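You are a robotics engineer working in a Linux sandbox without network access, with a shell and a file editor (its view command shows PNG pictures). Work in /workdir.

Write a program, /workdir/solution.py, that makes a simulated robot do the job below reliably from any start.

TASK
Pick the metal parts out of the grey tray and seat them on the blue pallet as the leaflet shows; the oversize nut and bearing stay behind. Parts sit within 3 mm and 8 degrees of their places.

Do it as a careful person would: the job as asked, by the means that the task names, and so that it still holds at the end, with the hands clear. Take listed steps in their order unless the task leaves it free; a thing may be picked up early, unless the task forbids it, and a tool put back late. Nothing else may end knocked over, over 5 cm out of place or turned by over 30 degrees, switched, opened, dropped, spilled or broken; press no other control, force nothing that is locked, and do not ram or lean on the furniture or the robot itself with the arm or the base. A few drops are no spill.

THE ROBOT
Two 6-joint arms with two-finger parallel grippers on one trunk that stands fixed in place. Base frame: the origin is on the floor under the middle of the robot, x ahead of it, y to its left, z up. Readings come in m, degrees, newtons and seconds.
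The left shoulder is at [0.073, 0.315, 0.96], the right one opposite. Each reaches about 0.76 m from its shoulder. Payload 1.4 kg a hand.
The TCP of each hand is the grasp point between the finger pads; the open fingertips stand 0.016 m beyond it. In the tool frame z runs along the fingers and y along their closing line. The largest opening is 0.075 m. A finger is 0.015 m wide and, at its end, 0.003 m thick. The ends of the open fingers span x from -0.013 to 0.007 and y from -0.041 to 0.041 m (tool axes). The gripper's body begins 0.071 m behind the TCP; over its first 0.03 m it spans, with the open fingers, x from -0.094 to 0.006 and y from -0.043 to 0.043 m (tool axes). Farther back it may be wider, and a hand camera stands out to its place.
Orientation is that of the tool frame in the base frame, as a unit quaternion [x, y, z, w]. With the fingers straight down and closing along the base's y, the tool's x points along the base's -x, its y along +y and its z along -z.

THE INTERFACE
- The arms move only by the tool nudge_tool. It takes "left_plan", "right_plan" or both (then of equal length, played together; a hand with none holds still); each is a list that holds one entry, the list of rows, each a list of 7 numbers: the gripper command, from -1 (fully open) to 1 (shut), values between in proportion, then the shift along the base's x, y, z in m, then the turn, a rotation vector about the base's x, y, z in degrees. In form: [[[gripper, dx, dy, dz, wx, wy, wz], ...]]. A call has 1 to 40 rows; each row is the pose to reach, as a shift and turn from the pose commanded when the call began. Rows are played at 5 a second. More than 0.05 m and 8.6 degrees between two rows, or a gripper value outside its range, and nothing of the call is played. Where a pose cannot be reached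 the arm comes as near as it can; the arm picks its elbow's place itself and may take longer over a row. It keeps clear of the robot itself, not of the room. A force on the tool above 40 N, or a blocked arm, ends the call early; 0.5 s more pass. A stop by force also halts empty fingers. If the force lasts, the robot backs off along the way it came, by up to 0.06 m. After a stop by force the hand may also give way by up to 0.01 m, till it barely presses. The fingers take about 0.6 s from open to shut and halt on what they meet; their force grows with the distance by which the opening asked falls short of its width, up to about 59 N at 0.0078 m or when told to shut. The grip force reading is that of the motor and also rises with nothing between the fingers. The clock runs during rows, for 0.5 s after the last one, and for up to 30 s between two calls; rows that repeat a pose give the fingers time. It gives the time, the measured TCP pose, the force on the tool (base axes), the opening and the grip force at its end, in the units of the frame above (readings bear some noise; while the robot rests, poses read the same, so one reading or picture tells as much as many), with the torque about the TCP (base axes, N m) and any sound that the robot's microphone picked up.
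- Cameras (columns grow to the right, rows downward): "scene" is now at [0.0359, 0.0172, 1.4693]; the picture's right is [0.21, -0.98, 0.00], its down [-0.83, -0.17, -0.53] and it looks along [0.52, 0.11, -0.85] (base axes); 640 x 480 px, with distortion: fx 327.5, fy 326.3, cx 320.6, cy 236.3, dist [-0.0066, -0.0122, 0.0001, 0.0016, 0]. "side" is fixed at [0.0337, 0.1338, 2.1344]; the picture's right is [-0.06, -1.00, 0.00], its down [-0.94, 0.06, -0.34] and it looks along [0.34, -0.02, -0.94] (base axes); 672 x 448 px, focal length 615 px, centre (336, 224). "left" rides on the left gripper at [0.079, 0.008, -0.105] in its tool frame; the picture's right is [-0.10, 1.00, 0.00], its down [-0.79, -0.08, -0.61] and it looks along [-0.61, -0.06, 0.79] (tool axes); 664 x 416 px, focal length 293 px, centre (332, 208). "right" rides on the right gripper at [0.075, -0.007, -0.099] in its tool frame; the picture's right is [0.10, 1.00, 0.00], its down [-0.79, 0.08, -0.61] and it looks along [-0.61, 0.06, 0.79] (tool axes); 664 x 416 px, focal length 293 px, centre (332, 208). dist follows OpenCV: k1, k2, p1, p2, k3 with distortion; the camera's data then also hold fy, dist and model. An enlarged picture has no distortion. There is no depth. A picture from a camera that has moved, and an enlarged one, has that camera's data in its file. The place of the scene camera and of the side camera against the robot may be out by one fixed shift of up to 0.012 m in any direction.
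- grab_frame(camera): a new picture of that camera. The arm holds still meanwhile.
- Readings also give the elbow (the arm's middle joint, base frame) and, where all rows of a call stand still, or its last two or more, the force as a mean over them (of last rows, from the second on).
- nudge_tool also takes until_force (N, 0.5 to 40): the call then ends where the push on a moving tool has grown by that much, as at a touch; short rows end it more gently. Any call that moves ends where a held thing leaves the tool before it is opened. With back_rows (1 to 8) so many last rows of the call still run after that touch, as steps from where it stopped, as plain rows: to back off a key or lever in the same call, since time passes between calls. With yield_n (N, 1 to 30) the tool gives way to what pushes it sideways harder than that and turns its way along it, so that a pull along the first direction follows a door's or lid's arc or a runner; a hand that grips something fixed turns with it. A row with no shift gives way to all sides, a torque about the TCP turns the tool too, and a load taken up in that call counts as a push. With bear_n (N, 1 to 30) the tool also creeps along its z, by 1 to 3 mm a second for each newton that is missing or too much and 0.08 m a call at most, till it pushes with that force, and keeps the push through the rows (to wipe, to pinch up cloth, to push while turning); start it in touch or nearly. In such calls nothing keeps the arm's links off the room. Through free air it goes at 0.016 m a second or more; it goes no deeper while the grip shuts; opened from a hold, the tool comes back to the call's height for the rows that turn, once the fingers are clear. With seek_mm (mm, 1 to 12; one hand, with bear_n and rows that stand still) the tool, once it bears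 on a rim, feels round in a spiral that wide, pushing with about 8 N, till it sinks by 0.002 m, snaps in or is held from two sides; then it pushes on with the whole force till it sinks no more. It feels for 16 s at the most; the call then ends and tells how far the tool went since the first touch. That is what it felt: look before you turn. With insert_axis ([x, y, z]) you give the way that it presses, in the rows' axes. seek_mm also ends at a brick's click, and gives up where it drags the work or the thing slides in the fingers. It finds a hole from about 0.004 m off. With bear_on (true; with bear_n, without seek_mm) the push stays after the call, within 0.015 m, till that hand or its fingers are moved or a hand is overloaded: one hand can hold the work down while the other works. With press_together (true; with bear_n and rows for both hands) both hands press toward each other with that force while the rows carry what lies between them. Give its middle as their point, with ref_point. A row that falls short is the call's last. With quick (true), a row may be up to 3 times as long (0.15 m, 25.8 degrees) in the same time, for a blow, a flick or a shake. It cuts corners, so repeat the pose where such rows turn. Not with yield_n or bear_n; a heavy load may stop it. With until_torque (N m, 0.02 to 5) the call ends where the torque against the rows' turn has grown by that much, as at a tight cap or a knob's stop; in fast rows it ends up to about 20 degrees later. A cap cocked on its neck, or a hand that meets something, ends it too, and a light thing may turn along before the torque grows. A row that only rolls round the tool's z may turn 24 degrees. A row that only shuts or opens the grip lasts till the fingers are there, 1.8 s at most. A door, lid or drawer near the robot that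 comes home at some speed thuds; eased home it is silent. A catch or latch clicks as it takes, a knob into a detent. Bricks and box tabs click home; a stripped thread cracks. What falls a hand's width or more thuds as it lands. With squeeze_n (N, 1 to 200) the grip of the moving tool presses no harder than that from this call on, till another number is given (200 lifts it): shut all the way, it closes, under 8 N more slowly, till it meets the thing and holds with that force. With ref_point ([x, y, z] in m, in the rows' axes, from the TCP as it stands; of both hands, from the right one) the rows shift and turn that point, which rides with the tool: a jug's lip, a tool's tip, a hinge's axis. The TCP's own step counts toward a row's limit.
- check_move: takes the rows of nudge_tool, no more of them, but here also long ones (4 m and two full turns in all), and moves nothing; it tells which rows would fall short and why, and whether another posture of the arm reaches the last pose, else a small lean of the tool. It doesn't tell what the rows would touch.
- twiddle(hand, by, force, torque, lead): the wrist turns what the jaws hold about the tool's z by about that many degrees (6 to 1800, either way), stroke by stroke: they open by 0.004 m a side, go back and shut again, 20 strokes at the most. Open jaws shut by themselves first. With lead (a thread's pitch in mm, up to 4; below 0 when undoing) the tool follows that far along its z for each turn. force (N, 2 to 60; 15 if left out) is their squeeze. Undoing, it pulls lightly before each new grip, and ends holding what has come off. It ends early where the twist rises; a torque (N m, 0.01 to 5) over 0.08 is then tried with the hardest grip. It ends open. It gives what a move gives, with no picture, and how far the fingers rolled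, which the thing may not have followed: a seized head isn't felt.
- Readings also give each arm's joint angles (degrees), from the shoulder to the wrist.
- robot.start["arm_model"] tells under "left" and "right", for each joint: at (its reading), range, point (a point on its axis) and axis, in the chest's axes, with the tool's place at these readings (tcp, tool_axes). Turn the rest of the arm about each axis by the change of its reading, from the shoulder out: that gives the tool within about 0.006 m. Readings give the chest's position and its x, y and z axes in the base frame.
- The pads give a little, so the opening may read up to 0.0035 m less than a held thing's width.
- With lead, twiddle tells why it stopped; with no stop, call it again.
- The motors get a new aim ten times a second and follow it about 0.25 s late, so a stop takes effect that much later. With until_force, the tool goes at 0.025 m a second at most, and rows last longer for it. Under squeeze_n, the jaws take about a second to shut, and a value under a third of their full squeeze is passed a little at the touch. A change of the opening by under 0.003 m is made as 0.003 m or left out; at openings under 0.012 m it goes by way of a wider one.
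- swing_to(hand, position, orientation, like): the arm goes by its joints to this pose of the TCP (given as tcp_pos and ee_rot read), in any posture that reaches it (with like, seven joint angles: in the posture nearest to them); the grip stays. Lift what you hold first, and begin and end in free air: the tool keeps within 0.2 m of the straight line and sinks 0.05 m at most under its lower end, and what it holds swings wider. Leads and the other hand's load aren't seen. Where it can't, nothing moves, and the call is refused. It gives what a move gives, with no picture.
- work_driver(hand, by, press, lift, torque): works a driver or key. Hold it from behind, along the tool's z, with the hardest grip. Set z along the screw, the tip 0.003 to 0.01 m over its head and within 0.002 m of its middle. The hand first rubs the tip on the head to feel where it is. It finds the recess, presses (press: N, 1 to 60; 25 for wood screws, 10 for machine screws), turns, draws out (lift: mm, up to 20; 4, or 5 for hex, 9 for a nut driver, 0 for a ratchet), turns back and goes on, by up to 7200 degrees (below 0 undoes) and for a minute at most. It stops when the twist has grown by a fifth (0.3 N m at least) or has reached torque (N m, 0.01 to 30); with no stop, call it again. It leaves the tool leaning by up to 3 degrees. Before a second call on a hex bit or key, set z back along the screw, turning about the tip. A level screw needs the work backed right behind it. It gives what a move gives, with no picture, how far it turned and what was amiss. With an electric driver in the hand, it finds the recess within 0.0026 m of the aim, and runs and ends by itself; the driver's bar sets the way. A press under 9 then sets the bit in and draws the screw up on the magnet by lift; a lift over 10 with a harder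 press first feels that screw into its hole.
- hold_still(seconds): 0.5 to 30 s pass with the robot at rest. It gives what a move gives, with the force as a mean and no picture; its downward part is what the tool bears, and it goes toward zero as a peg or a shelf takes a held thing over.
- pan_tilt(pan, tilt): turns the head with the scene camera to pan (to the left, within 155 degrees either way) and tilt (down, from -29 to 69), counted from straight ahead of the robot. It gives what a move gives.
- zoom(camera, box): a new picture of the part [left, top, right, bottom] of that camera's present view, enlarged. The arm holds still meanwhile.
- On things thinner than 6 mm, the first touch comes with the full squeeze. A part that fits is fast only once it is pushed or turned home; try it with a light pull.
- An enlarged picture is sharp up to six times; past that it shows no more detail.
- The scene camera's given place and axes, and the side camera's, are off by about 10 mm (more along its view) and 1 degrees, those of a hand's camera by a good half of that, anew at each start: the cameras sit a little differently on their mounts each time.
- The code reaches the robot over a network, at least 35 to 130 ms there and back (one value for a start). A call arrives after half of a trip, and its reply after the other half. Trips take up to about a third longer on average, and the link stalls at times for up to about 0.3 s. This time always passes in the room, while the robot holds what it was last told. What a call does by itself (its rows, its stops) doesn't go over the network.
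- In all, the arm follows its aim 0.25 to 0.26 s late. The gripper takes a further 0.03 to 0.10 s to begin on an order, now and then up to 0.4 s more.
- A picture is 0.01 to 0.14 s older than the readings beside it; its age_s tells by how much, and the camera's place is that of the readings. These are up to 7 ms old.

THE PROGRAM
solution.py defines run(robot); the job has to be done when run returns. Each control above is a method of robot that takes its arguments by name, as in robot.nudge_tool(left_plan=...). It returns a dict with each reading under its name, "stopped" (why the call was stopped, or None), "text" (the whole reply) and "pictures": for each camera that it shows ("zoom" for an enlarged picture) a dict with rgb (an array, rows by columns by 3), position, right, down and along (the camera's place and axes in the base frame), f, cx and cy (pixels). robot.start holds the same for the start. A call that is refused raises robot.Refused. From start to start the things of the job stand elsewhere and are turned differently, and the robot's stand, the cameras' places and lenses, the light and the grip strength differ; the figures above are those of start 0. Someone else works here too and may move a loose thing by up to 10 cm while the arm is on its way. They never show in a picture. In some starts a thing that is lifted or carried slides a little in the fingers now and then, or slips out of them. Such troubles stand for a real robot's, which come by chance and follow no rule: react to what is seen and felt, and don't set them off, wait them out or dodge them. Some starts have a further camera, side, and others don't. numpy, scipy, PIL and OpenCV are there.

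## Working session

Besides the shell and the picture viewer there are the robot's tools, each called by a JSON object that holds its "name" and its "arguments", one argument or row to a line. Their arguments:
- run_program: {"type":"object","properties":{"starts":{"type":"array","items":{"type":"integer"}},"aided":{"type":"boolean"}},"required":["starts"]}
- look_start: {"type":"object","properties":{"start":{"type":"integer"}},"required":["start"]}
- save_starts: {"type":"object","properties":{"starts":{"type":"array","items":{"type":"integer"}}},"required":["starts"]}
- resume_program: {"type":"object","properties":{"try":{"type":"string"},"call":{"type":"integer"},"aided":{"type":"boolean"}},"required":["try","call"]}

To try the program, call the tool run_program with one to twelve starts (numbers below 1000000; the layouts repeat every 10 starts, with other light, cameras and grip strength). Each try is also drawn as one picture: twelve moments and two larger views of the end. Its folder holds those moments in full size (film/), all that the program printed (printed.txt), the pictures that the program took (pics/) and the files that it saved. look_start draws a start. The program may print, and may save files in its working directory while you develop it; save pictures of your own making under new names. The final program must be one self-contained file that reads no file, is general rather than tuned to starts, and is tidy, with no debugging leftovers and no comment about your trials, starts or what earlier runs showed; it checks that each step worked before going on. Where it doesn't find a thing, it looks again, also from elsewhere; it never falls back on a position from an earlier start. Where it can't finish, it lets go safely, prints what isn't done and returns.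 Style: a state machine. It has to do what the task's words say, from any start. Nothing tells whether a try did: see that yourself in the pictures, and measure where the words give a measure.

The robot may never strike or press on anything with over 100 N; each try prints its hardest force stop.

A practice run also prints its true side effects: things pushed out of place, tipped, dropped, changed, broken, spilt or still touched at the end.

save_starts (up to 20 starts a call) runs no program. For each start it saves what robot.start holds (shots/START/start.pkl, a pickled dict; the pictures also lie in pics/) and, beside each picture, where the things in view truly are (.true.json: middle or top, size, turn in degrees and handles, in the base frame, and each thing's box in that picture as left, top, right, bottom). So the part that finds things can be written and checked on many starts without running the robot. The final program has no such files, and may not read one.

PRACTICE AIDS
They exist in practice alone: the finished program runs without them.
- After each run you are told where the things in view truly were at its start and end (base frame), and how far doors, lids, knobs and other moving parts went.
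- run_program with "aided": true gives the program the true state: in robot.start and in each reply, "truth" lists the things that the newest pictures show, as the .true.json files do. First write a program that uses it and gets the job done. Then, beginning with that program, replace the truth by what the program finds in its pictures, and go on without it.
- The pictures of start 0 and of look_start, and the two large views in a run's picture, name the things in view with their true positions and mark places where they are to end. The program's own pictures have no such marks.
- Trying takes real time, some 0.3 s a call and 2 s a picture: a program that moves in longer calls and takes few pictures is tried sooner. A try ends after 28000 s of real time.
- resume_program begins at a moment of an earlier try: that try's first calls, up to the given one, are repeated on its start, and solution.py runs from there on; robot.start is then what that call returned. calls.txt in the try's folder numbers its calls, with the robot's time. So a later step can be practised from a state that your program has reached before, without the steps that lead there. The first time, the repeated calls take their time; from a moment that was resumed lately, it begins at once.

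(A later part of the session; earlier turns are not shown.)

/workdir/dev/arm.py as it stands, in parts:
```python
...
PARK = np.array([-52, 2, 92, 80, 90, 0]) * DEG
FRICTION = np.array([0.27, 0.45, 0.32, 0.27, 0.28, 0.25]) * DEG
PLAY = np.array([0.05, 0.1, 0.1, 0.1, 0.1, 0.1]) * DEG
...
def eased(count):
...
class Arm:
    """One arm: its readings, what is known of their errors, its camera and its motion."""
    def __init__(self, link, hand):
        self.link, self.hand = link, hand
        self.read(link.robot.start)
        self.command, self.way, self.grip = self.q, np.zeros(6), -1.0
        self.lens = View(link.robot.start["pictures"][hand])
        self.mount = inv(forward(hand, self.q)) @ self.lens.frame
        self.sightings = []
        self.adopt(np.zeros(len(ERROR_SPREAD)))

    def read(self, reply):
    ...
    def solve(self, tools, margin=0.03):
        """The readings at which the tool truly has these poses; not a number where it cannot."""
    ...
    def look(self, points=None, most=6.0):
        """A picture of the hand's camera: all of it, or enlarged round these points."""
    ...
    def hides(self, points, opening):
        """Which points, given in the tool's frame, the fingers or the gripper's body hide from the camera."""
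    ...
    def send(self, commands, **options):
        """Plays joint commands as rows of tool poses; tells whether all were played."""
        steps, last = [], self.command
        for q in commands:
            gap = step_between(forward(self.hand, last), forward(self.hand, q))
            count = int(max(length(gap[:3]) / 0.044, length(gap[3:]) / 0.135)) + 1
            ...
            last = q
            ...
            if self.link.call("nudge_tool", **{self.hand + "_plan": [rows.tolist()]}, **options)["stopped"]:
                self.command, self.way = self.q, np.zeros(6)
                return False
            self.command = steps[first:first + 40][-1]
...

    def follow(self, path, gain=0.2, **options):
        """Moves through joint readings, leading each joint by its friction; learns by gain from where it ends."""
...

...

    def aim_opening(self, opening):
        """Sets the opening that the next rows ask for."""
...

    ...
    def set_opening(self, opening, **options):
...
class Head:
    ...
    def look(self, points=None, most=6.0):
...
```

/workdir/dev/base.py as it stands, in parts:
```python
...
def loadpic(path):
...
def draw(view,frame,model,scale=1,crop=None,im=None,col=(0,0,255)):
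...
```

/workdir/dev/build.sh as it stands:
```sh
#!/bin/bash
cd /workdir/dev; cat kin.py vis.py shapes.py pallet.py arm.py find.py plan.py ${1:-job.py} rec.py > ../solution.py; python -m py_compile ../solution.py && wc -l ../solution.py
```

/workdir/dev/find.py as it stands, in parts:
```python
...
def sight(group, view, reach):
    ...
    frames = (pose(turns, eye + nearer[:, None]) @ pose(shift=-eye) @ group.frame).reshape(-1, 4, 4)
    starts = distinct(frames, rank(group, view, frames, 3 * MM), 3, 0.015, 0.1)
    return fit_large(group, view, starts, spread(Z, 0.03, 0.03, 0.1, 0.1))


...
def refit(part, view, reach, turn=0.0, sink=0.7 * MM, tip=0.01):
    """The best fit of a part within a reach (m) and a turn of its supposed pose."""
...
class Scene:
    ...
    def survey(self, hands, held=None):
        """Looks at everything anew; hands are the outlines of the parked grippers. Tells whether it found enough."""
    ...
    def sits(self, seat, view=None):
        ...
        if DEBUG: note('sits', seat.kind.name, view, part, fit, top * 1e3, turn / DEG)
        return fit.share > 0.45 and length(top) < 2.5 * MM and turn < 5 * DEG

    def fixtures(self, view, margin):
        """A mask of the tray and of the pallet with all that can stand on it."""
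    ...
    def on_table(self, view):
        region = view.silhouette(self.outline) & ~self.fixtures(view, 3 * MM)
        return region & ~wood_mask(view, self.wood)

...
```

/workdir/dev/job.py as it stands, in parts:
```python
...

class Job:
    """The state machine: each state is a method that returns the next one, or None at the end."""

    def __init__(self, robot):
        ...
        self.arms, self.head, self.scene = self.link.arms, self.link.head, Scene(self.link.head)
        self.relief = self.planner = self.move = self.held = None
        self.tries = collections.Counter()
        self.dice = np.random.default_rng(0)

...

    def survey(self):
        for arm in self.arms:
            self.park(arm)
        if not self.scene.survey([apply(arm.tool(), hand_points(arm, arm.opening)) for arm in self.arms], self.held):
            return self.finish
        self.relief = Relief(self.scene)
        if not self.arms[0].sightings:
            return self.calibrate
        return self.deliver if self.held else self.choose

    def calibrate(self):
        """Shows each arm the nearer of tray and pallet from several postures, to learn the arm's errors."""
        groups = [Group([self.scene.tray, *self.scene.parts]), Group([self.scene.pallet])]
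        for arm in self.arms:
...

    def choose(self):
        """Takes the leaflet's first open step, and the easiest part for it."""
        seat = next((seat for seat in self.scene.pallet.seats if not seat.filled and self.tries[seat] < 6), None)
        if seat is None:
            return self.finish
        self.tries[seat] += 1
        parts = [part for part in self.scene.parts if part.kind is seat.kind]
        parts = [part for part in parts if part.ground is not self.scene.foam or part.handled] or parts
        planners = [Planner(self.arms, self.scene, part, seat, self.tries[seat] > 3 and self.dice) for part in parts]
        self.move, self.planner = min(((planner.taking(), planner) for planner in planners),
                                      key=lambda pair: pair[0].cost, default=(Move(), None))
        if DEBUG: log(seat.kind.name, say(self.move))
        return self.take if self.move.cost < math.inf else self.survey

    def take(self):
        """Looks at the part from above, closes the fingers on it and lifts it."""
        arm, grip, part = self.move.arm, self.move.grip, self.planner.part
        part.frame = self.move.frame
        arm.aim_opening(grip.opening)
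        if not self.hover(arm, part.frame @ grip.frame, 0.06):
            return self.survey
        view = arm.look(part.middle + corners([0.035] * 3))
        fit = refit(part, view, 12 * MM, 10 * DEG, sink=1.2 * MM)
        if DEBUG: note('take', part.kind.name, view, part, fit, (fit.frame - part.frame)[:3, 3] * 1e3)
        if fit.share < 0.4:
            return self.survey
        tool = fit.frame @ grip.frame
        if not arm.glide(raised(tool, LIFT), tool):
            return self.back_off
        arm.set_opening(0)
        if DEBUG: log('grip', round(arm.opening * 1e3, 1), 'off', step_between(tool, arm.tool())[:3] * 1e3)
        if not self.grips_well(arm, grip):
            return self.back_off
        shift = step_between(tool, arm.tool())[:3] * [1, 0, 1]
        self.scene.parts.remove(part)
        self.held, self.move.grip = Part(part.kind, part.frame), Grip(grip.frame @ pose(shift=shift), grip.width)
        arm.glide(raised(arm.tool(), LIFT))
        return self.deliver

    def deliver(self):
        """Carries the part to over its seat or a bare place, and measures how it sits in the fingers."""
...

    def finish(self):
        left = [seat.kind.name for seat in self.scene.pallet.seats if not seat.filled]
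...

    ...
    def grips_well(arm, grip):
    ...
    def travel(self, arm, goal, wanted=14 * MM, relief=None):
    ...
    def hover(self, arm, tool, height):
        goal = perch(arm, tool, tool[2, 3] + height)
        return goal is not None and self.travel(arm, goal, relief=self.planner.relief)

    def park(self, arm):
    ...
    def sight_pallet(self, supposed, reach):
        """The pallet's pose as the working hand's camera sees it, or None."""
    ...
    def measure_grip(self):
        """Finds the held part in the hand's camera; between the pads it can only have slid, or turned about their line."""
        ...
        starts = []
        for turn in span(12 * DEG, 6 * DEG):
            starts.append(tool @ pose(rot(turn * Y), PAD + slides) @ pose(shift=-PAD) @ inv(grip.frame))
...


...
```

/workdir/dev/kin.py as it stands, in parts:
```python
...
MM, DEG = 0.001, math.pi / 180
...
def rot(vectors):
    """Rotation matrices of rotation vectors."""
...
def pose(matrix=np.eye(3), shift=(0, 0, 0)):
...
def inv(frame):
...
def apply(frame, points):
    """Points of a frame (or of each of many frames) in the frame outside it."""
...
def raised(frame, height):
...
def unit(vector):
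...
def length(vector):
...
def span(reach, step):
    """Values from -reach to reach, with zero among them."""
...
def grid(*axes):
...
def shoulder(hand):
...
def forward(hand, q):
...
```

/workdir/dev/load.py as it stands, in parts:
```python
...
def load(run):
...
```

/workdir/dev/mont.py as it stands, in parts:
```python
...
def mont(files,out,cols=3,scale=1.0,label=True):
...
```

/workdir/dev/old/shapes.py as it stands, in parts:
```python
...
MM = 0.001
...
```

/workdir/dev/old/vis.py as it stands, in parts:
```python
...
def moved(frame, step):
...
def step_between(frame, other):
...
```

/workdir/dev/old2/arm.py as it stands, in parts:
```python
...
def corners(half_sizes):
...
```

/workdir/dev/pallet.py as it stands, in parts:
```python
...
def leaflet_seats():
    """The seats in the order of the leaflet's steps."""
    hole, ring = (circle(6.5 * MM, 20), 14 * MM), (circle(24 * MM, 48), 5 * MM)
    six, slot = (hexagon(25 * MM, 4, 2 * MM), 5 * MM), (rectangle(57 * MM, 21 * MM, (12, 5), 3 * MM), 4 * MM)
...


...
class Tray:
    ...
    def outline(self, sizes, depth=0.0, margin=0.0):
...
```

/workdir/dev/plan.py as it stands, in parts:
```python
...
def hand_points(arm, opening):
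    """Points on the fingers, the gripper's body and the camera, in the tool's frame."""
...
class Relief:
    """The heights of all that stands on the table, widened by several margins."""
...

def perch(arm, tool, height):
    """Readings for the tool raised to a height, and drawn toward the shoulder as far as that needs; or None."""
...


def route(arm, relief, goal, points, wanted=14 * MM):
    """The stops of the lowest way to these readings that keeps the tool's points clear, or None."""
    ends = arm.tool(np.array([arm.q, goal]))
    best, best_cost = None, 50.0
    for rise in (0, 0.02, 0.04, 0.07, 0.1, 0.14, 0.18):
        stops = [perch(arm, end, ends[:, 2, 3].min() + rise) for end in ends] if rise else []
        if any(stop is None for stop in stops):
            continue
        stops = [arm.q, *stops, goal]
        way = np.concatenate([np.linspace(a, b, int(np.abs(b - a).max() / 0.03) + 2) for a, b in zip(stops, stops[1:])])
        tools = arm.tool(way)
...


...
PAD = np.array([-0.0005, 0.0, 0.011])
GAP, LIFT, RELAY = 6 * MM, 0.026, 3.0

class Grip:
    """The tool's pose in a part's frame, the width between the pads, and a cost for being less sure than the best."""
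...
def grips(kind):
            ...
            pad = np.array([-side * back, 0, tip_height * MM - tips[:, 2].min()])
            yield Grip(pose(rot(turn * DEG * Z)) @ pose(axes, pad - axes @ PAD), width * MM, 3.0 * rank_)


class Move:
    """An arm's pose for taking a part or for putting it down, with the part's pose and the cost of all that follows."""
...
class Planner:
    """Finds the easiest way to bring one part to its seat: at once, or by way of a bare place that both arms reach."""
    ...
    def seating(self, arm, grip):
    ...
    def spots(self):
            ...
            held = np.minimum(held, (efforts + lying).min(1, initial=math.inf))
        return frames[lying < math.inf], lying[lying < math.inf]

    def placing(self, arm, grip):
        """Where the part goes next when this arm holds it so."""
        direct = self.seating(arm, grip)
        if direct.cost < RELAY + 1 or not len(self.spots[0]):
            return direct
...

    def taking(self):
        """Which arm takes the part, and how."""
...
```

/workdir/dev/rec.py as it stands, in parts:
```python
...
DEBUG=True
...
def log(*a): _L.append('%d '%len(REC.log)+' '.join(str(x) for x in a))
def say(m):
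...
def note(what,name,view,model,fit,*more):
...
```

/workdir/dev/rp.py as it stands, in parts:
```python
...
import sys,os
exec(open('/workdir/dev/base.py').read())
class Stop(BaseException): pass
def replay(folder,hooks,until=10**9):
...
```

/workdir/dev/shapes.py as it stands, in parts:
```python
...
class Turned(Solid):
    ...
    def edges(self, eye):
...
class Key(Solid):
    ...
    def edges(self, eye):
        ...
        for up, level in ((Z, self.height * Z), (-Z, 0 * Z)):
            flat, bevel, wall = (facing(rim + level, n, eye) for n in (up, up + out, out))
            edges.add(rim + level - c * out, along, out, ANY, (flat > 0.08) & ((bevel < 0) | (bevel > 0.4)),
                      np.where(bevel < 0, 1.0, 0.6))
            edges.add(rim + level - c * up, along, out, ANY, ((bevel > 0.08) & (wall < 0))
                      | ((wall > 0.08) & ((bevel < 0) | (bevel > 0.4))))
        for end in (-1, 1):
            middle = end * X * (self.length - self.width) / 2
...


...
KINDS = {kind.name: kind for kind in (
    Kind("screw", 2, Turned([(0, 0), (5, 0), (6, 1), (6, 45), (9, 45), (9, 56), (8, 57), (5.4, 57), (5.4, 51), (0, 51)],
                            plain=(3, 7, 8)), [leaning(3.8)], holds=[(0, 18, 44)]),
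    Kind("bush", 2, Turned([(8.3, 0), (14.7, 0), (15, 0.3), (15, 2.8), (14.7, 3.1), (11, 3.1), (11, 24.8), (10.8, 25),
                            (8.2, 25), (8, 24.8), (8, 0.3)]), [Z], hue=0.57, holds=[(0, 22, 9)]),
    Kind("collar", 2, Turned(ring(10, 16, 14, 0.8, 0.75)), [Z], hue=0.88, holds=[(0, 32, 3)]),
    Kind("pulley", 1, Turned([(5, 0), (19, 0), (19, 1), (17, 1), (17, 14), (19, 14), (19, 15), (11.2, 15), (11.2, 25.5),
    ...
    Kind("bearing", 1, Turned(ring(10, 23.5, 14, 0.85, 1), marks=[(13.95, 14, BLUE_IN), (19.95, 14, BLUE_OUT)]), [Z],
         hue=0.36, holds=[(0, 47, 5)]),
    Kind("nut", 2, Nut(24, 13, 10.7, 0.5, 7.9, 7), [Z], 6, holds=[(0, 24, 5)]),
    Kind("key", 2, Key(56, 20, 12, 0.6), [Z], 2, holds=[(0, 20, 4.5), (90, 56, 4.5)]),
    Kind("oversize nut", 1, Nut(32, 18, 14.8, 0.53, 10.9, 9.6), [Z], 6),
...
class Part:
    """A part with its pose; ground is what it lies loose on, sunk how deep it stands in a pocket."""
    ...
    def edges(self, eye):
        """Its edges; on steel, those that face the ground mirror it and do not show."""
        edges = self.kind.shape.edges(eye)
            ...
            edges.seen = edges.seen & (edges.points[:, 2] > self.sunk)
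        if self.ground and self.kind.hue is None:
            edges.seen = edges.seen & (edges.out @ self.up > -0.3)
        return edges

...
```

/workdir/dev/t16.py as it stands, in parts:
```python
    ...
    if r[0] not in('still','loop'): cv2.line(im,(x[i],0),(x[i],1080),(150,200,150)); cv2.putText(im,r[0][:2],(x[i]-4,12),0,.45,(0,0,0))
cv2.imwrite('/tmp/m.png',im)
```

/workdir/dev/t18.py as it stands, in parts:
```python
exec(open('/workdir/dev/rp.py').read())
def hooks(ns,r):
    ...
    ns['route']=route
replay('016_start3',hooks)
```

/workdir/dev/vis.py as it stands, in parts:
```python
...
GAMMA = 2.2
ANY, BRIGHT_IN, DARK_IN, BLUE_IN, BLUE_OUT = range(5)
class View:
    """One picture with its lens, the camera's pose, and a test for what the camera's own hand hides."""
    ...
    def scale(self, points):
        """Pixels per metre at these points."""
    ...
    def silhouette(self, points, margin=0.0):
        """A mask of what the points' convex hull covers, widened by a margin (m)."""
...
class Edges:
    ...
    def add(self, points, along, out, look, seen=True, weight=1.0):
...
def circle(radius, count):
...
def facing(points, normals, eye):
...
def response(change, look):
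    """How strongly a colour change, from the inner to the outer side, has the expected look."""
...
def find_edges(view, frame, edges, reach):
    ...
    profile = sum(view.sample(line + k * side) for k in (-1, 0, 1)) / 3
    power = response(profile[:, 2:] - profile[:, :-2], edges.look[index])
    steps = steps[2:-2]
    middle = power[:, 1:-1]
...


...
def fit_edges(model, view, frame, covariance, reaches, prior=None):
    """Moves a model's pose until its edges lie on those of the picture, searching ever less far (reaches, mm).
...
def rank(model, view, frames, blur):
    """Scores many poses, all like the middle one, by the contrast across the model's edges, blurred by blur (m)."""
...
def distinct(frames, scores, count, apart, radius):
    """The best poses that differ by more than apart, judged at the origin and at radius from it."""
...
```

```bash
cd /workdir/dev; mkdir -p old3; cp *.py old3/; python - <<'EOF'
def sub(f,*pairs):
    s=open(f).read()
    for a,b in pairs:
        assert s.count(a)==1,(f,a,s.count(a)); s=s.replace(a,b)
    open(f,'w').write(s)
def between(f,a,b,new):
    s=open(f).read(); i=s.index(a); j=s.index(b,i) if b else len(s); open(f,'w').write(s[:i]+new+s[j:])
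sub('pallet.py',('(circle(6.5 * MM, 20), 14 * MM)','(circle(6.5 * MM, 20), 18 * MM)'))
sub('arm.py',('[0.27, 0.45, 0.32, 0.27, 0.28, 0.25]','[0.27, 0.55, 0.38, 0.3, 0.3, 0.25]'),
 ('self.command, self.way, self.grip = self.q, np.zeros(6), -1.0','self.command, self.way, self.grip, self.unsure = self.q, np.zeros(6), -1.0, False'),
 ('self.command, self.way = self.q, np.zeros(6)\n                return False','self.command, self.way, self.unsure = self.q, np.zeros(6), True\n                return False'))
between('arm.py','    def follow(','    def aim_opening','''    def follow(self, path):
        """Moves through joint readings, leading each joint by its friction; tells whether it was not stopped."""
        commands, last = [], self.q
        for q in path:
            moving = np.abs(q - last) > PLAY
            self.way, last = np.where(moving, np.sign(q - last), self.way), np.where(moving, q, last)
            commands.append(q + self.way * FRICTION)
        return self.send(commands)

    def recentre(self):
        """Rocks the joints ever less until friction holds nothing back: the readings then show what is commanded."""
        swings = np.outer(np.linspace(3.5, 0, 12) * (-1) ** np.arange(12), FRICTION * [1, 1, -1, 1, 1, 1])
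        if self.send(self.command + swings):
            self.command, self.way, self.unsure = self.q, np.zeros(6), False

    def swing(self, *stops, pace=0.035):
        """Moves by the joints through these readings, easing in and out; pace is the tool's step per row."""
        stops = np.array([self.q, *stops])
        tools = forward(self.hand, stops)
        gaps = step_between(tools[:-1], tools[1:])
        rows = np.max([length(gaps[:, :3]), length(gaps[:, 3:]) / 3.2, np.abs(np.diff(stops, axis=0)).max(1) / 3.7], 0)
        rows = np.cumsum(np.r_[0, rows / pace + 1e-3])
        marks = eased(int(rows[-1] * 1.2) + 2) * rows[-1]
        if not self.follow(np.array([np.interp(marks, rows, column) for column in stops.T]).T):
            return False
        miss = step_between(tools[-1], forward(self.hand, self.q))
        if self.unsure or length(miss[:3]) > 14 * MM or length(miss[3:]) > 3 * DEG:
            if DEBUG: log('RECENTRE', miss * np.repeat([1e3, 1 / DEG], 3))
            self.recentre()
            return self.follow(np.linspace(self.q, stops[-1], 4)[1:])
        return True

    def glide(self, *tools, pace=0.012):
        """Moves the tool in straight lines through these poses; tells whether it could."""
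        path, last = [], self.tool()
        for tool in tools:
            gap = step_between(last, tool)
            parts = eased(int(max(length(gap[:3]), length(gap[3:]) / 5) / pace) + 2)
            path.append(self.solve(moved(last, np.outer(parts, gap)), 0.0))
            last = tool
        path = np.concatenate(path)
        return not np.isnan(path[-1, 0]) and self.follow(path[~np.isnan(path[:, 0])])

    def alight(self, tool, rise, across, along):
        """Comes down on a pose from rise above it, anew while it misses by more than across or, in height, along.

        Gives the pose that it aimed at in the end, or None if something is in the way.
        """
        aim = tool
        for attempt in range(5):
            if not self.glide(raised(aim, 0.01 if attempt else rise), aim):
                return None
            miss = (self.tool() - tool)[:3, 3]
            if DEBUG: log('miss', miss * 1e3)
            if length(miss) > 9 * MM:
                return None
            if length(miss[:2]) < across and abs(miss[2]) < along:
                break
            aim = pose(shift=-0.45 * miss) @ aim
        return aim

''')
sub('vis.py',('''    power = response(profile[:, 2:] - profile[:, :-2], edges.look[index])
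''','''    levels = profile.mean(1, keepdims=True) + 0.004
    boost = np.where(edges.look[index, None, None] == ANY, (levels.max(-1, keepdims=True) / levels) ** (1 - 1 / GAMMA), 1)
    power = response((profile[:, 2:] - profile[:, :-2]) * boost, edges.look[index])
'''))
sub('shapes.py',('''            edges.add(rim + level - c * out, along, out, ANY, (flat > 0.08) & ((bevel < 0) | (bevel > 0.4)),
                      np.where(bevel < 0, 1.0, 0.6))
            edges.add(rim + level - c * up, along, out, ANY, ((bevel > 0.08) & (wall < 0))
                      | ((wall > 0.08) & ((bevel < 0) | (bevel > 0.4))))
''','''            edges.add(rim + level - c * out, along, out, ANY, flat > 0.08)
            edges.add(rim + level - c * up, along, out, ANY, (wall > 0.08) & (flat < 0.08))
'''),('flat, bevel, wall = (facing(rim + level, n, eye) for n in (up, up + out, out))','flat, wall = facing(rim + level, up, eye), facing(rim + level, out, eye)'),
 ('''        """Its edges; on steel, those that face the ground mirror it and do not show."""''','''        """Its edges; its walls mirror the ground, so their outlines count for little."""'''),
 ('''        if self.ground and self.kind.hue is None:
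            edges.seen = edges.seen & (edges.out @ self.up > -0.3)
''','''        if self.ground or self.sunk:
            heights = edges.points @ self.up
            faint = (heights < heights.min() + 1.6 * MM) | (np.abs(edges.along @ self.up) > 0.9)
            edges.weight = edges.weight * np.where(faint, 0.3, 1.0)
'''),
 ('holds=[(0, 47, 5)]','holds=[(0, 47, 6.5)]'),('holds=[(0, 24, 5)]','holds=[(0, 24, 6)]'),('holds=[(0, 20, 4.5), (90, 56, 4.5)]','holds=[(0, 20, 5), (90, 56, 5)]'),('holds=[(0, 32, 3)]','holds=[(0, 32, 4)]'))
sub('find.py',('''    starts = distinct(frames, rank(group, view, frames, 3 * MM), 3, 0.015, 0.1)
''','''    starts = [group.frame, *distinct(frames, rank(group, view, frames, 3 * MM), 3, 0.015, 0.1)]
'''),
 ('''        region = view.silhouette(self.outline) & ~self.fixtures(view, 3 * MM)
''','''        region = view.silhouette(self.outline - 0.015 * unit(self.outline - self.outline.mean(0))) & ~self.fixtures(view, 3 * MM)
'''),
 ('length(top) < 2.5 * MM and turn < 5 * DEG','length(top) < 2.5 * MM and turn < 6 * DEG'))
between('plan.py','def perch(','def route','''def perch(arm, q, height):
    """Readings that raise the tool from these to a height: nearly straight up if the arm can, else by its shoulder."""
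    tool = arm.tool(q)
    inward = unit((shoulder(arm.hand) - tool[:3, 3]) * [1, 1, 0])
    tools = pose(shift=np.outer([0, 0.01, 0.02, 0.035, 0.05], inward)) @ raised(tool, max(0, height - tool[2, 3]))
    leaning_back = q - np.outer(np.arange(60) * DEG, [0, 1, 0, 0, 0, 0])
    lifted = leaning_back[np.argmax(arm.tool(leaning_back)[:, 2, 3] >= height)]
    return next((straight for straight in arm.solve(tools) if not np.isnan(straight[0])), lifted)


''')
sub('plan.py',('''    ends = arm.tool(np.array([arm.q, goal]))
''','''    lowest = arm.tool(np.array([arm.q, goal]))[:, 2, 3].min()
'''),('''(0, 0.02, 0.04, 0.07, 0.1, 0.14, 0.18):
        stops = [perch(arm, end, ends[:, 2, 3].min() + rise) for end in ends] if rise else []
        if any(stop is None for stop in stops):
            continue
        stops = [arm.q, *stops, goal]
''','''(0, 0.02, 0.04, 0.07, 0.1, 0.14, 0.18, 0.24):
        stops = [arm.q, *(perch(arm, end, lowest + rise) for end in (arm.q, goal) if rise), goal]
'''),('GAP, LIFT, RELAY = 6 * MM, 0.026, 3.0','GAP, LIFT = 6 * MM, 0.026\nRELAY, DEAD_END = 3.0, 40.0'),
 ('width * MM, 3.0 * rank_)','width * MM,\n                       3.0 * rank_ + 2.0 * (-48 < pitch < -35))'),
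 ('return frames[lying < math.inf], lying[lying < math.inf]','return frames, np.minimum(lying, DEAD_END)'))
between('job.py','    def survey(self):','    def calibrate','''    def survey(self):
        for arm in self.arms:
            self.park(arm)
        if not self.scene.survey([apply(arm.tool(), hand_points(arm, arm.opening)) for arm in self.arms], self.held):
            return self.finish
        self.relief = Relief(self.scene)
        if not self.arms[0].sightings:
            return self.calibrate
        if self.held:
            self.planner = Planner(self.arms, self.scene, self.held, self.planner.seat, self.dice)
        return self.deliver if self.held else self.choose

''')
between('job.py','    def choose(self):','    def finish','''    def choose(self):
        """Takes the leaflet's first open step, and the easiest part for it."""
        seat = next((seat for seat in self.scene.pallet.seats if not seat.filled and self.tries[seat] < TRIES), None)
        if seat is None:
            return self.finish
        self.tries[seat] += 1
        parts = [part for part in self.scene.parts if part.kind is seat.kind]
        parts = [part for part in parts if part.ground is not self.scene.foam or part.handled] or parts
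        planners = [Planner(self.arms, self.scene, part, seat, self.tries[seat] > 3 and self.dice) for part in parts]
        self.move, self.planner = min(((planner.taking(), planner) for planner in planners),
                                      key=lambda pair: pair[0].cost, default=(Move(), None))
        if DEBUG: log(seat.kind.name, say(self.move))
        if self.move.cost < DEAD_END:
            return self.take
        self.tries[seat] += 2
        return self.survey

    def take(self):
        """Looks at the part from above, closes the fingers on it and lifts it."""
        arm, grip, part = self.move.arm, self.move.grip, self.planner.part
        part.frame = self.move.frame
        arm.aim_opening(grip.opening)
        if not self.hover(arm, part.frame @ grip.frame, 0.06):
            return self.survey
        view = arm.look(part.middle + corners([0.035] * 3))
        fit = refit(part, view, 12 * MM, 10 * DEG, sink=1.2 * MM)
        if DEBUG: note('take', part.kind.name, view, part, fit, (fit.frame - part.frame)[:3, 3] * 1e3)
        if fit.share < 0.4:
            return self.survey
        tool = fit.frame @ grip.frame
        if arm.alight(tool, LIFT, 2.5 * MM, 2 * MM) is None:
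            return self.back_off
        shift = step_between(tool, arm.tool())[:3] * [1, 0, 1]
        arm.set_opening(0)
        if DEBUG: log('grip', round(arm.opening * 1e3, 1), 'off', step_between(tool, arm.tool())[:3] * 1e3)
        if not self.grips_well(arm, grip):
            return self.back_off
        self.scene.parts.remove(part)
        self.held, self.move.grip = Part(part.kind, part.frame), Grip(grip.frame @ pose(shift=shift), grip.width)
        self.deliveries = 0
        arm.glide(raised(arm.tool(), LIFT))
        return self.deliver

    def deliver(self):
        """Carries the part to over its seat or, if this grip does not get it there, to over a bare place."""
        arm, grip = self.move.arm, self.move.grip
        if not self.grips_well(arm, grip):
            return self.lose
        self.deliveries += 1
        move = self.planner.placing(arm, grip, to_seat=self.deliveries <= 3)
        if DEBUG: log(say(move))
        if move.cost == math.inf or self.deliveries > 6:
            return self.set_down
        if not (self.hover(arm, move.frame @ grip.frame, 0.055 if move.seat else 0.035) and self.grips_well(arm, grip)):
            return self.deliver
        self.move = move
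        return self.line_up if move.seat else self.set_down

    def lose(self):
        """The part has left the fingers."""
        if DEBUG: log('LOST', self.held.kind.name, self.move.arm.opening, self.move.arm.tool()[:3, 3] * 1e3)
        self.held = None
        return self.back_off

    def set_down(self):
        arm, grip, frame = self.move.arm, self.move.grip, self.move.frame
        tool = frame @ grip.frame
        arm.glide(raised(tool, LIFT), raised(tool, 5 * MM))
        arm.glide(raised(tool, -4 * MM), pace=0.005)
        if DEBUG: log('down', (arm.tool() - tool)[:3, 3] * 1e3)
        ground = min((self.scene.foam, self.scene.table), key=lambda ground: abs(ground.height - frame[2, 3]))
        self.scene.parts.append(Part(self.held.kind, frame, ground))
        self.scene.parts[-1].handled = True
        return self.back_off

    def line_up(self):
        """Brings the part just over its seat, as the hand's camera sees both."""
        arm, seat, pallet = self.move.arm, self.move.seat, self.scene.pallet
        place, seen = inv(pallet.frame) @ self.move.frame, pallet.frame
        for reach in (3, 0):
            self.measure_grip()
            seen = self.sight_pallet(seen, reach)
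            if not self.grips_well(arm, self.move.grip):
                return self.lose
            if seen is None or length((seen - pallet.frame)[:3, 3]) > 0.025:
                return self.survey
            self.goal = seen @ place @ self.move.grip.frame
            if reach and not arm.glide(raised(self.goal, seat.entry + 7 * MM)):
                return self.deliver
        return self.insert

    def insert(self):
        """Lowers the part into its seat; where it stays on top, tries again a little to each side."""
        arm, seat = self.move.arm, self.move.seat
        aim = arm.alight(raised(self.goal, seat.entry + 4 * MM), 0.01, 1.2 * MM, 4 * MM)
        for shift in [] if aim is None else [0 * X, *circle(3.2 * MM, 6)[0]]:
            over = pose(shift=shift) @ aim
            pushed = raised(over, -seat.entry - 4 * MM - PUSH)
            arm.glide(*[over] * bool(shift.any()), pushed, pace=0.006)
            if DEBUG: log('in', (arm.tool() - self.goal)[:3, 3] * 1e3)
            if (arm.tool() - self.goal)[2, 3] > 1.2 * MM:
                arm.glide(*(pose(shift=side) @ pushed for side in [*circle(3 * MM, 6)[0], 0 * X]))
                if DEBUG: log('wiggled', (arm.tool() - self.goal)[:3, 3] * 1e3)
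            if not self.grips_well(arm, self.move.grip):
                seat.filled = True
                return self.lose
            if (arm.tool() - self.goal)[2, 3] < max(3.2 * MM, 0.4 * seat.entry):
                arm.follow([arm.q])
                seat.filled = True
                return self.back_off
            arm.glide(raised(over, 2 * MM))
        arm.glide(raised(self.goal, seat.entry + LIFT))
        return self.deliver

    def back_off(self):
        """Lets go and lifts the fingers clear."""
        arm = self.move.arm
        arm.set_opening(self.move.grip.opening)
        self.held = None
        arm.glide(raised(arm.tool(), LIFT))
        self.relief = Relief(self.scene)
        return self.survey

''')
sub('job.py',('''        goal = perch(arm, tool, tool[2, 3] + height)
        return goal is not None and self.travel(arm, goal, relief=self.planner.relief)
''','''        q = arm.solve(raised(tool, LIFT), 0.0)
        return not np.isnan(q[0]) and self.travel(arm, perch(arm, q, tool[2, 3] + height), relief=self.planner.relief)
'''),('class Job:','TRIES, PUSH = 8, 7 * MM\n\n\nclass Job:'),
 ('''self.relief = self.planner = self.move = self.held = None
        self.tries = collections.Counter()''','''self.relief = self.planner = self.move = self.held = self.goal = None
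        self.tries, self.deliveries = collections.Counter(), 0'''))
sub('plan.py',('''    def placing(self, arm, grip):
        """Where the part goes next when this arm holds it so."""
        direct = self.seating(arm, grip)
''','''    def placing(self, arm, grip, to_seat=True):
        """Where the part goes next when this arm holds it so."""
        direct = self.seating(arm, grip) if to_seat else Move()
'''))
EOF
grep -n "def edges" -A12 shapes.py | sed -n 1,5p >/dev/null; sed -n '/def measure_grip/,/^def run/p' job.py | head -5; ./build.sh
```

```text
    def measure_grip(self):
        """Finds the held part in the hand's camera; between the pads it can only have slid, or turned about their line."""
        arm, grip, part = self.move.arm, self.move.grip, self.held
        tool = arm.tool()
        view = arm.look(apply(tool @ inv(grip.frame), part.kind.middle) + corners([part.kind.shape.radius + 0.012] * 2 + [part.kind.shape.height / 2 + 0.01]))
1894 ../solution.py
```

```bash
cd /workdir/dev; cat > t19.py <<'EOF'
exec(open('/workdir/dev/rp.py').read())
cases=[]
for f,until in (('016_start3',165),('016_start0',130)):
    def hooks(ns,r):
        def note(what,name,view,model,fit,*more):
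            if what=='held':
                job=ns['job']; arm=job.move.arm
                cases.append(dict(f=f,n=r.i,name=name,pic=r.files[r.i-1],cam=view.frame,tool=arm.tool(),grip=job.move.grip.frame,mount=arm.mount,opening=arm.opening,fit=fit.frame))
        ns['note']=note
    replay(f,hooks,until)
pickle.dump(cases,open('/tmp/held.pkl','wb'))
EOF
export OMP_NUM_THREADS=1; time python t19.py
cat > t20.py <<'EOF'
exec(open('/workdir/dev/base.py').read())
np.set_printoptions(precision=1)
def fit_held(part,view,tool,G):
    slides = grid(span(6 * MM, 1.5 * MM), [0], span(6 * MM, 1.5 * MM))
    starts=[tool @ pose(rot(turn * Y), PAD + slides) @ pose(shift=-PAD) @ inv(G) for turn in span(12 * DEG, 4 * DEG)]
    scores = np.concatenate([rank(part, view, frames, 0.8 * MM) for frames in starts])
    lever = np.zeros((6, 6)); pad = G @ pose(shift=PAD)
    lever[:3, :3] = lever[3:, 3:] = pad[:3, :3]
    lever[:3, 3:] = np.cross(np.eye(3), pad[:3, 3]) @ pad[:3, :3]
    covariance = lever @ np.diag(np.square([2 * MM, 0.5 * MM, 2 * MM, 0.01, 0.04, 0.015])) @ lever.T
    prior = tool @ inv(G)
    fits = [fit_edges(part, view, start, covariance, [2, 1.2, 0.8, 0.6], prior) for start in [prior, *distinct(np.concatenate(starts), scores, 2, 3 * MM, 0.02)]]
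    return max(fits, key=lambda fit: fit.share * (1.1 if fit is fits[0] else 1)),pad
ims=[]
for c in pickle.load(open('/tmp/held.pkl','rb')):
    arm=Arm.__new__(Arm); arm.mount=c['mount']; row=[]
    for mode in (0,1):
        v=View(loadpic(c['pic'])); v.frame=c['cam']; v.hides=lambda p:arm.hides(apply(inv(c['tool']),p),c['opening'])
        part=Part(KINDS[c['name']],c['tool']@inv(c['grip'])); raw=v.rgb.copy()
        if mode:
            P=apply(part.frame,np.vstack([circle(6*MM,12)[0]+z*Z for z in (0,.032)]))
            k=2*int(1.3*MM*v.scale(P.mean(0)))+1; m=v.silhouette(P,5*MM)
            v.rgb[m]=cv2.medianBlur((v.rgb*255).astype('u1'),k)[m]/255
        fit,pad=fit_held(part,v,c['tool'],c['grip'])
        print(c['f'][-1],c['n'],mode,'%.2f'%fit.share,step_between(c['tool']@pose(shift=PAD),fit.frame@pad)*np.repeat([1e3,1/DEG],3),'tip',(fit.frame-part.frame)[:3,3]@c['tool'][:3,:3]*1e3)
        if mode: v.rgb=raw; ims.append(draw(v,fit.frame,part,1,330))
mont(ims[:15],'/tmp/m.png',5)
EOF
python t20.py
```

```text
3 65 0 0.77 [-3.8 -0.4  4.7  0.   2.9  0.5] tip [-3.7  0.   2. ]
3 65 1 0.44 [-1.2 -0.   1.2  0.  -1.2  0.4] tip [-1.2  0.3  2.4]
3 79 0 0.78 [ 0.7  0.3  3.6 -0.   1.9  0.1] tip [2.  0.2 4.6]
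3 79 1 0.71 [0.9 0.2 3.  0.  2.4 0.1] tip [2.6 0.1 4.3]
3 105 0 0.95 [-1.9  0.1  4.  -0.1  1.9 -0.1] tip [-0.6  0.2  5.1]
3 105 1 0.83 [-2.   0.1  4.2 -0.1  1.9 -0.1] tip [-0.7  0.2  5.3]
3 108 0 0.93 [-0.2  0.   0.3  0.  -0.1  0.1] tip [-0.3 -0.   0.2]
3 108 1 0.74 [-0.3  0.1  0.5 -0.   0.1 -0. ] tip [-0.2  0.1  0.5]
3 137 0 0.74 [-5.9  0.4  5.2 -0.1  6.7 -0.4] tip [-7.2  0.1 -0.6]
3 137 1 0.54 [-2.1 -0.1  0.8  0.1 -2.3  0.9] tip [-1.8  0.8  2.9]
3 157 0 0.82 [ 0.1 -0.1  0.8 -0.  -0.9  0.1] tip [-0.4  0.   1.5]
3 157 1 0.73 [ 0.  -0.   0.9 -0.1 -0.9  0.2] tip [-0.5  0.1  1.5]
3 160 0 0.75 [-0.8  0.2  1.1 -0.1 -0.6  0.2] tip [-1.1  0.3  1.6]
3 160 1 0.74 [-0.9  0.2  1.2 -0.1 -1.6  0.2] tip [-1.8  0.4  2.3]
0 67 0 0.65 [-3.3 -0.6  3.3  0.   3.4 -0.5] tip [-3.2 -1.1  0.1]
0 67 1 0.41 [-2.7 -0.5  2.5  0.   2.  -0.5] tip [-2.6 -1.   0.6]
0 83 0 0.74 [ 1.1 -0.3  0.5 -0.1 -0.5  0.3] tip [ 0.8 -0.   0.9]
0 83 1 0.71 [ 1.2 -0.3  0.3 -0.2 -0.7  0.6] tip [0.8 0.3 0.8]
0 86 0 0.69 [ 0.2 -0.1 -0.3 -0.  -0.3  0.1] tip [ 0.1  0.  -0.1]
0 86 1 0.53 [ 0.3  0.  -0.4  0.  -0.3 -0.1] tip [ 0.1 -0.1 -0.2]
0 106 0 0.70 [-1.9 -0.4  1.3  0.   0.9  0.6] tip [-1.8 -0.9  2. ]
0 106 1 0.59 [-1.8 -0.4  1.2  0.   1.3  0.7] tip [-1.7 -1.   2.2]
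0 123 0 1.00 [-0.7 -0.3  0.  -0.   0.1 -0.1] tip [-0.7 -0.2  0.1]
0 123 1 0.98 [-0.9 -0.3  0.4 -0.   0.1 -0.1] tip [-0.8 -0.2  0.5]
0 126 0 0.97 [-0.  -0.   0.  -0.   0.1 -0. ] tip [ 0.  -0.   0.1]
0 126 1 0.95 [-0.1 -0.   0.1 -0.   0.  -0. ] tip [-0.1 -0.   0.2]
real	0m51.846s
user	0m51.275s
sys	0m0.680s
```

View /tmp/m.png

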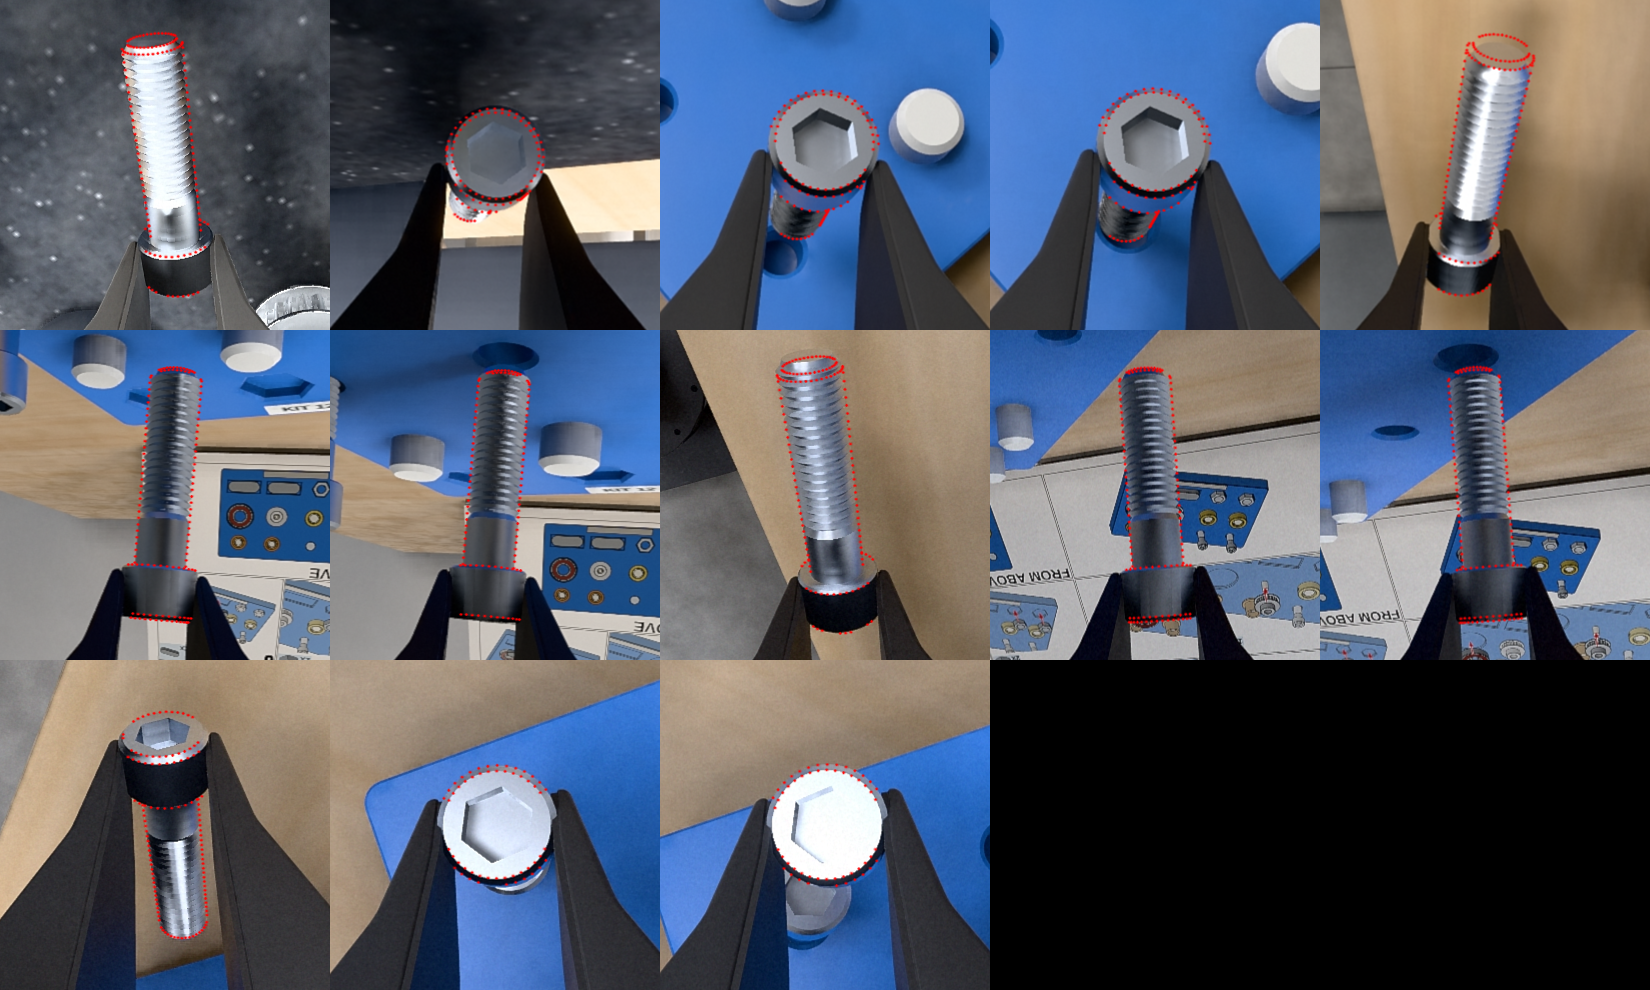

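```bash
cd /workdir/dev; sed -i 's/for turn in span(12 \* DEG, 6 \* DEG):/for turn in span(12 * DEG, 4 * DEG):/' job.py; ./build.sh
```

```text
1894 ../solution.py
```

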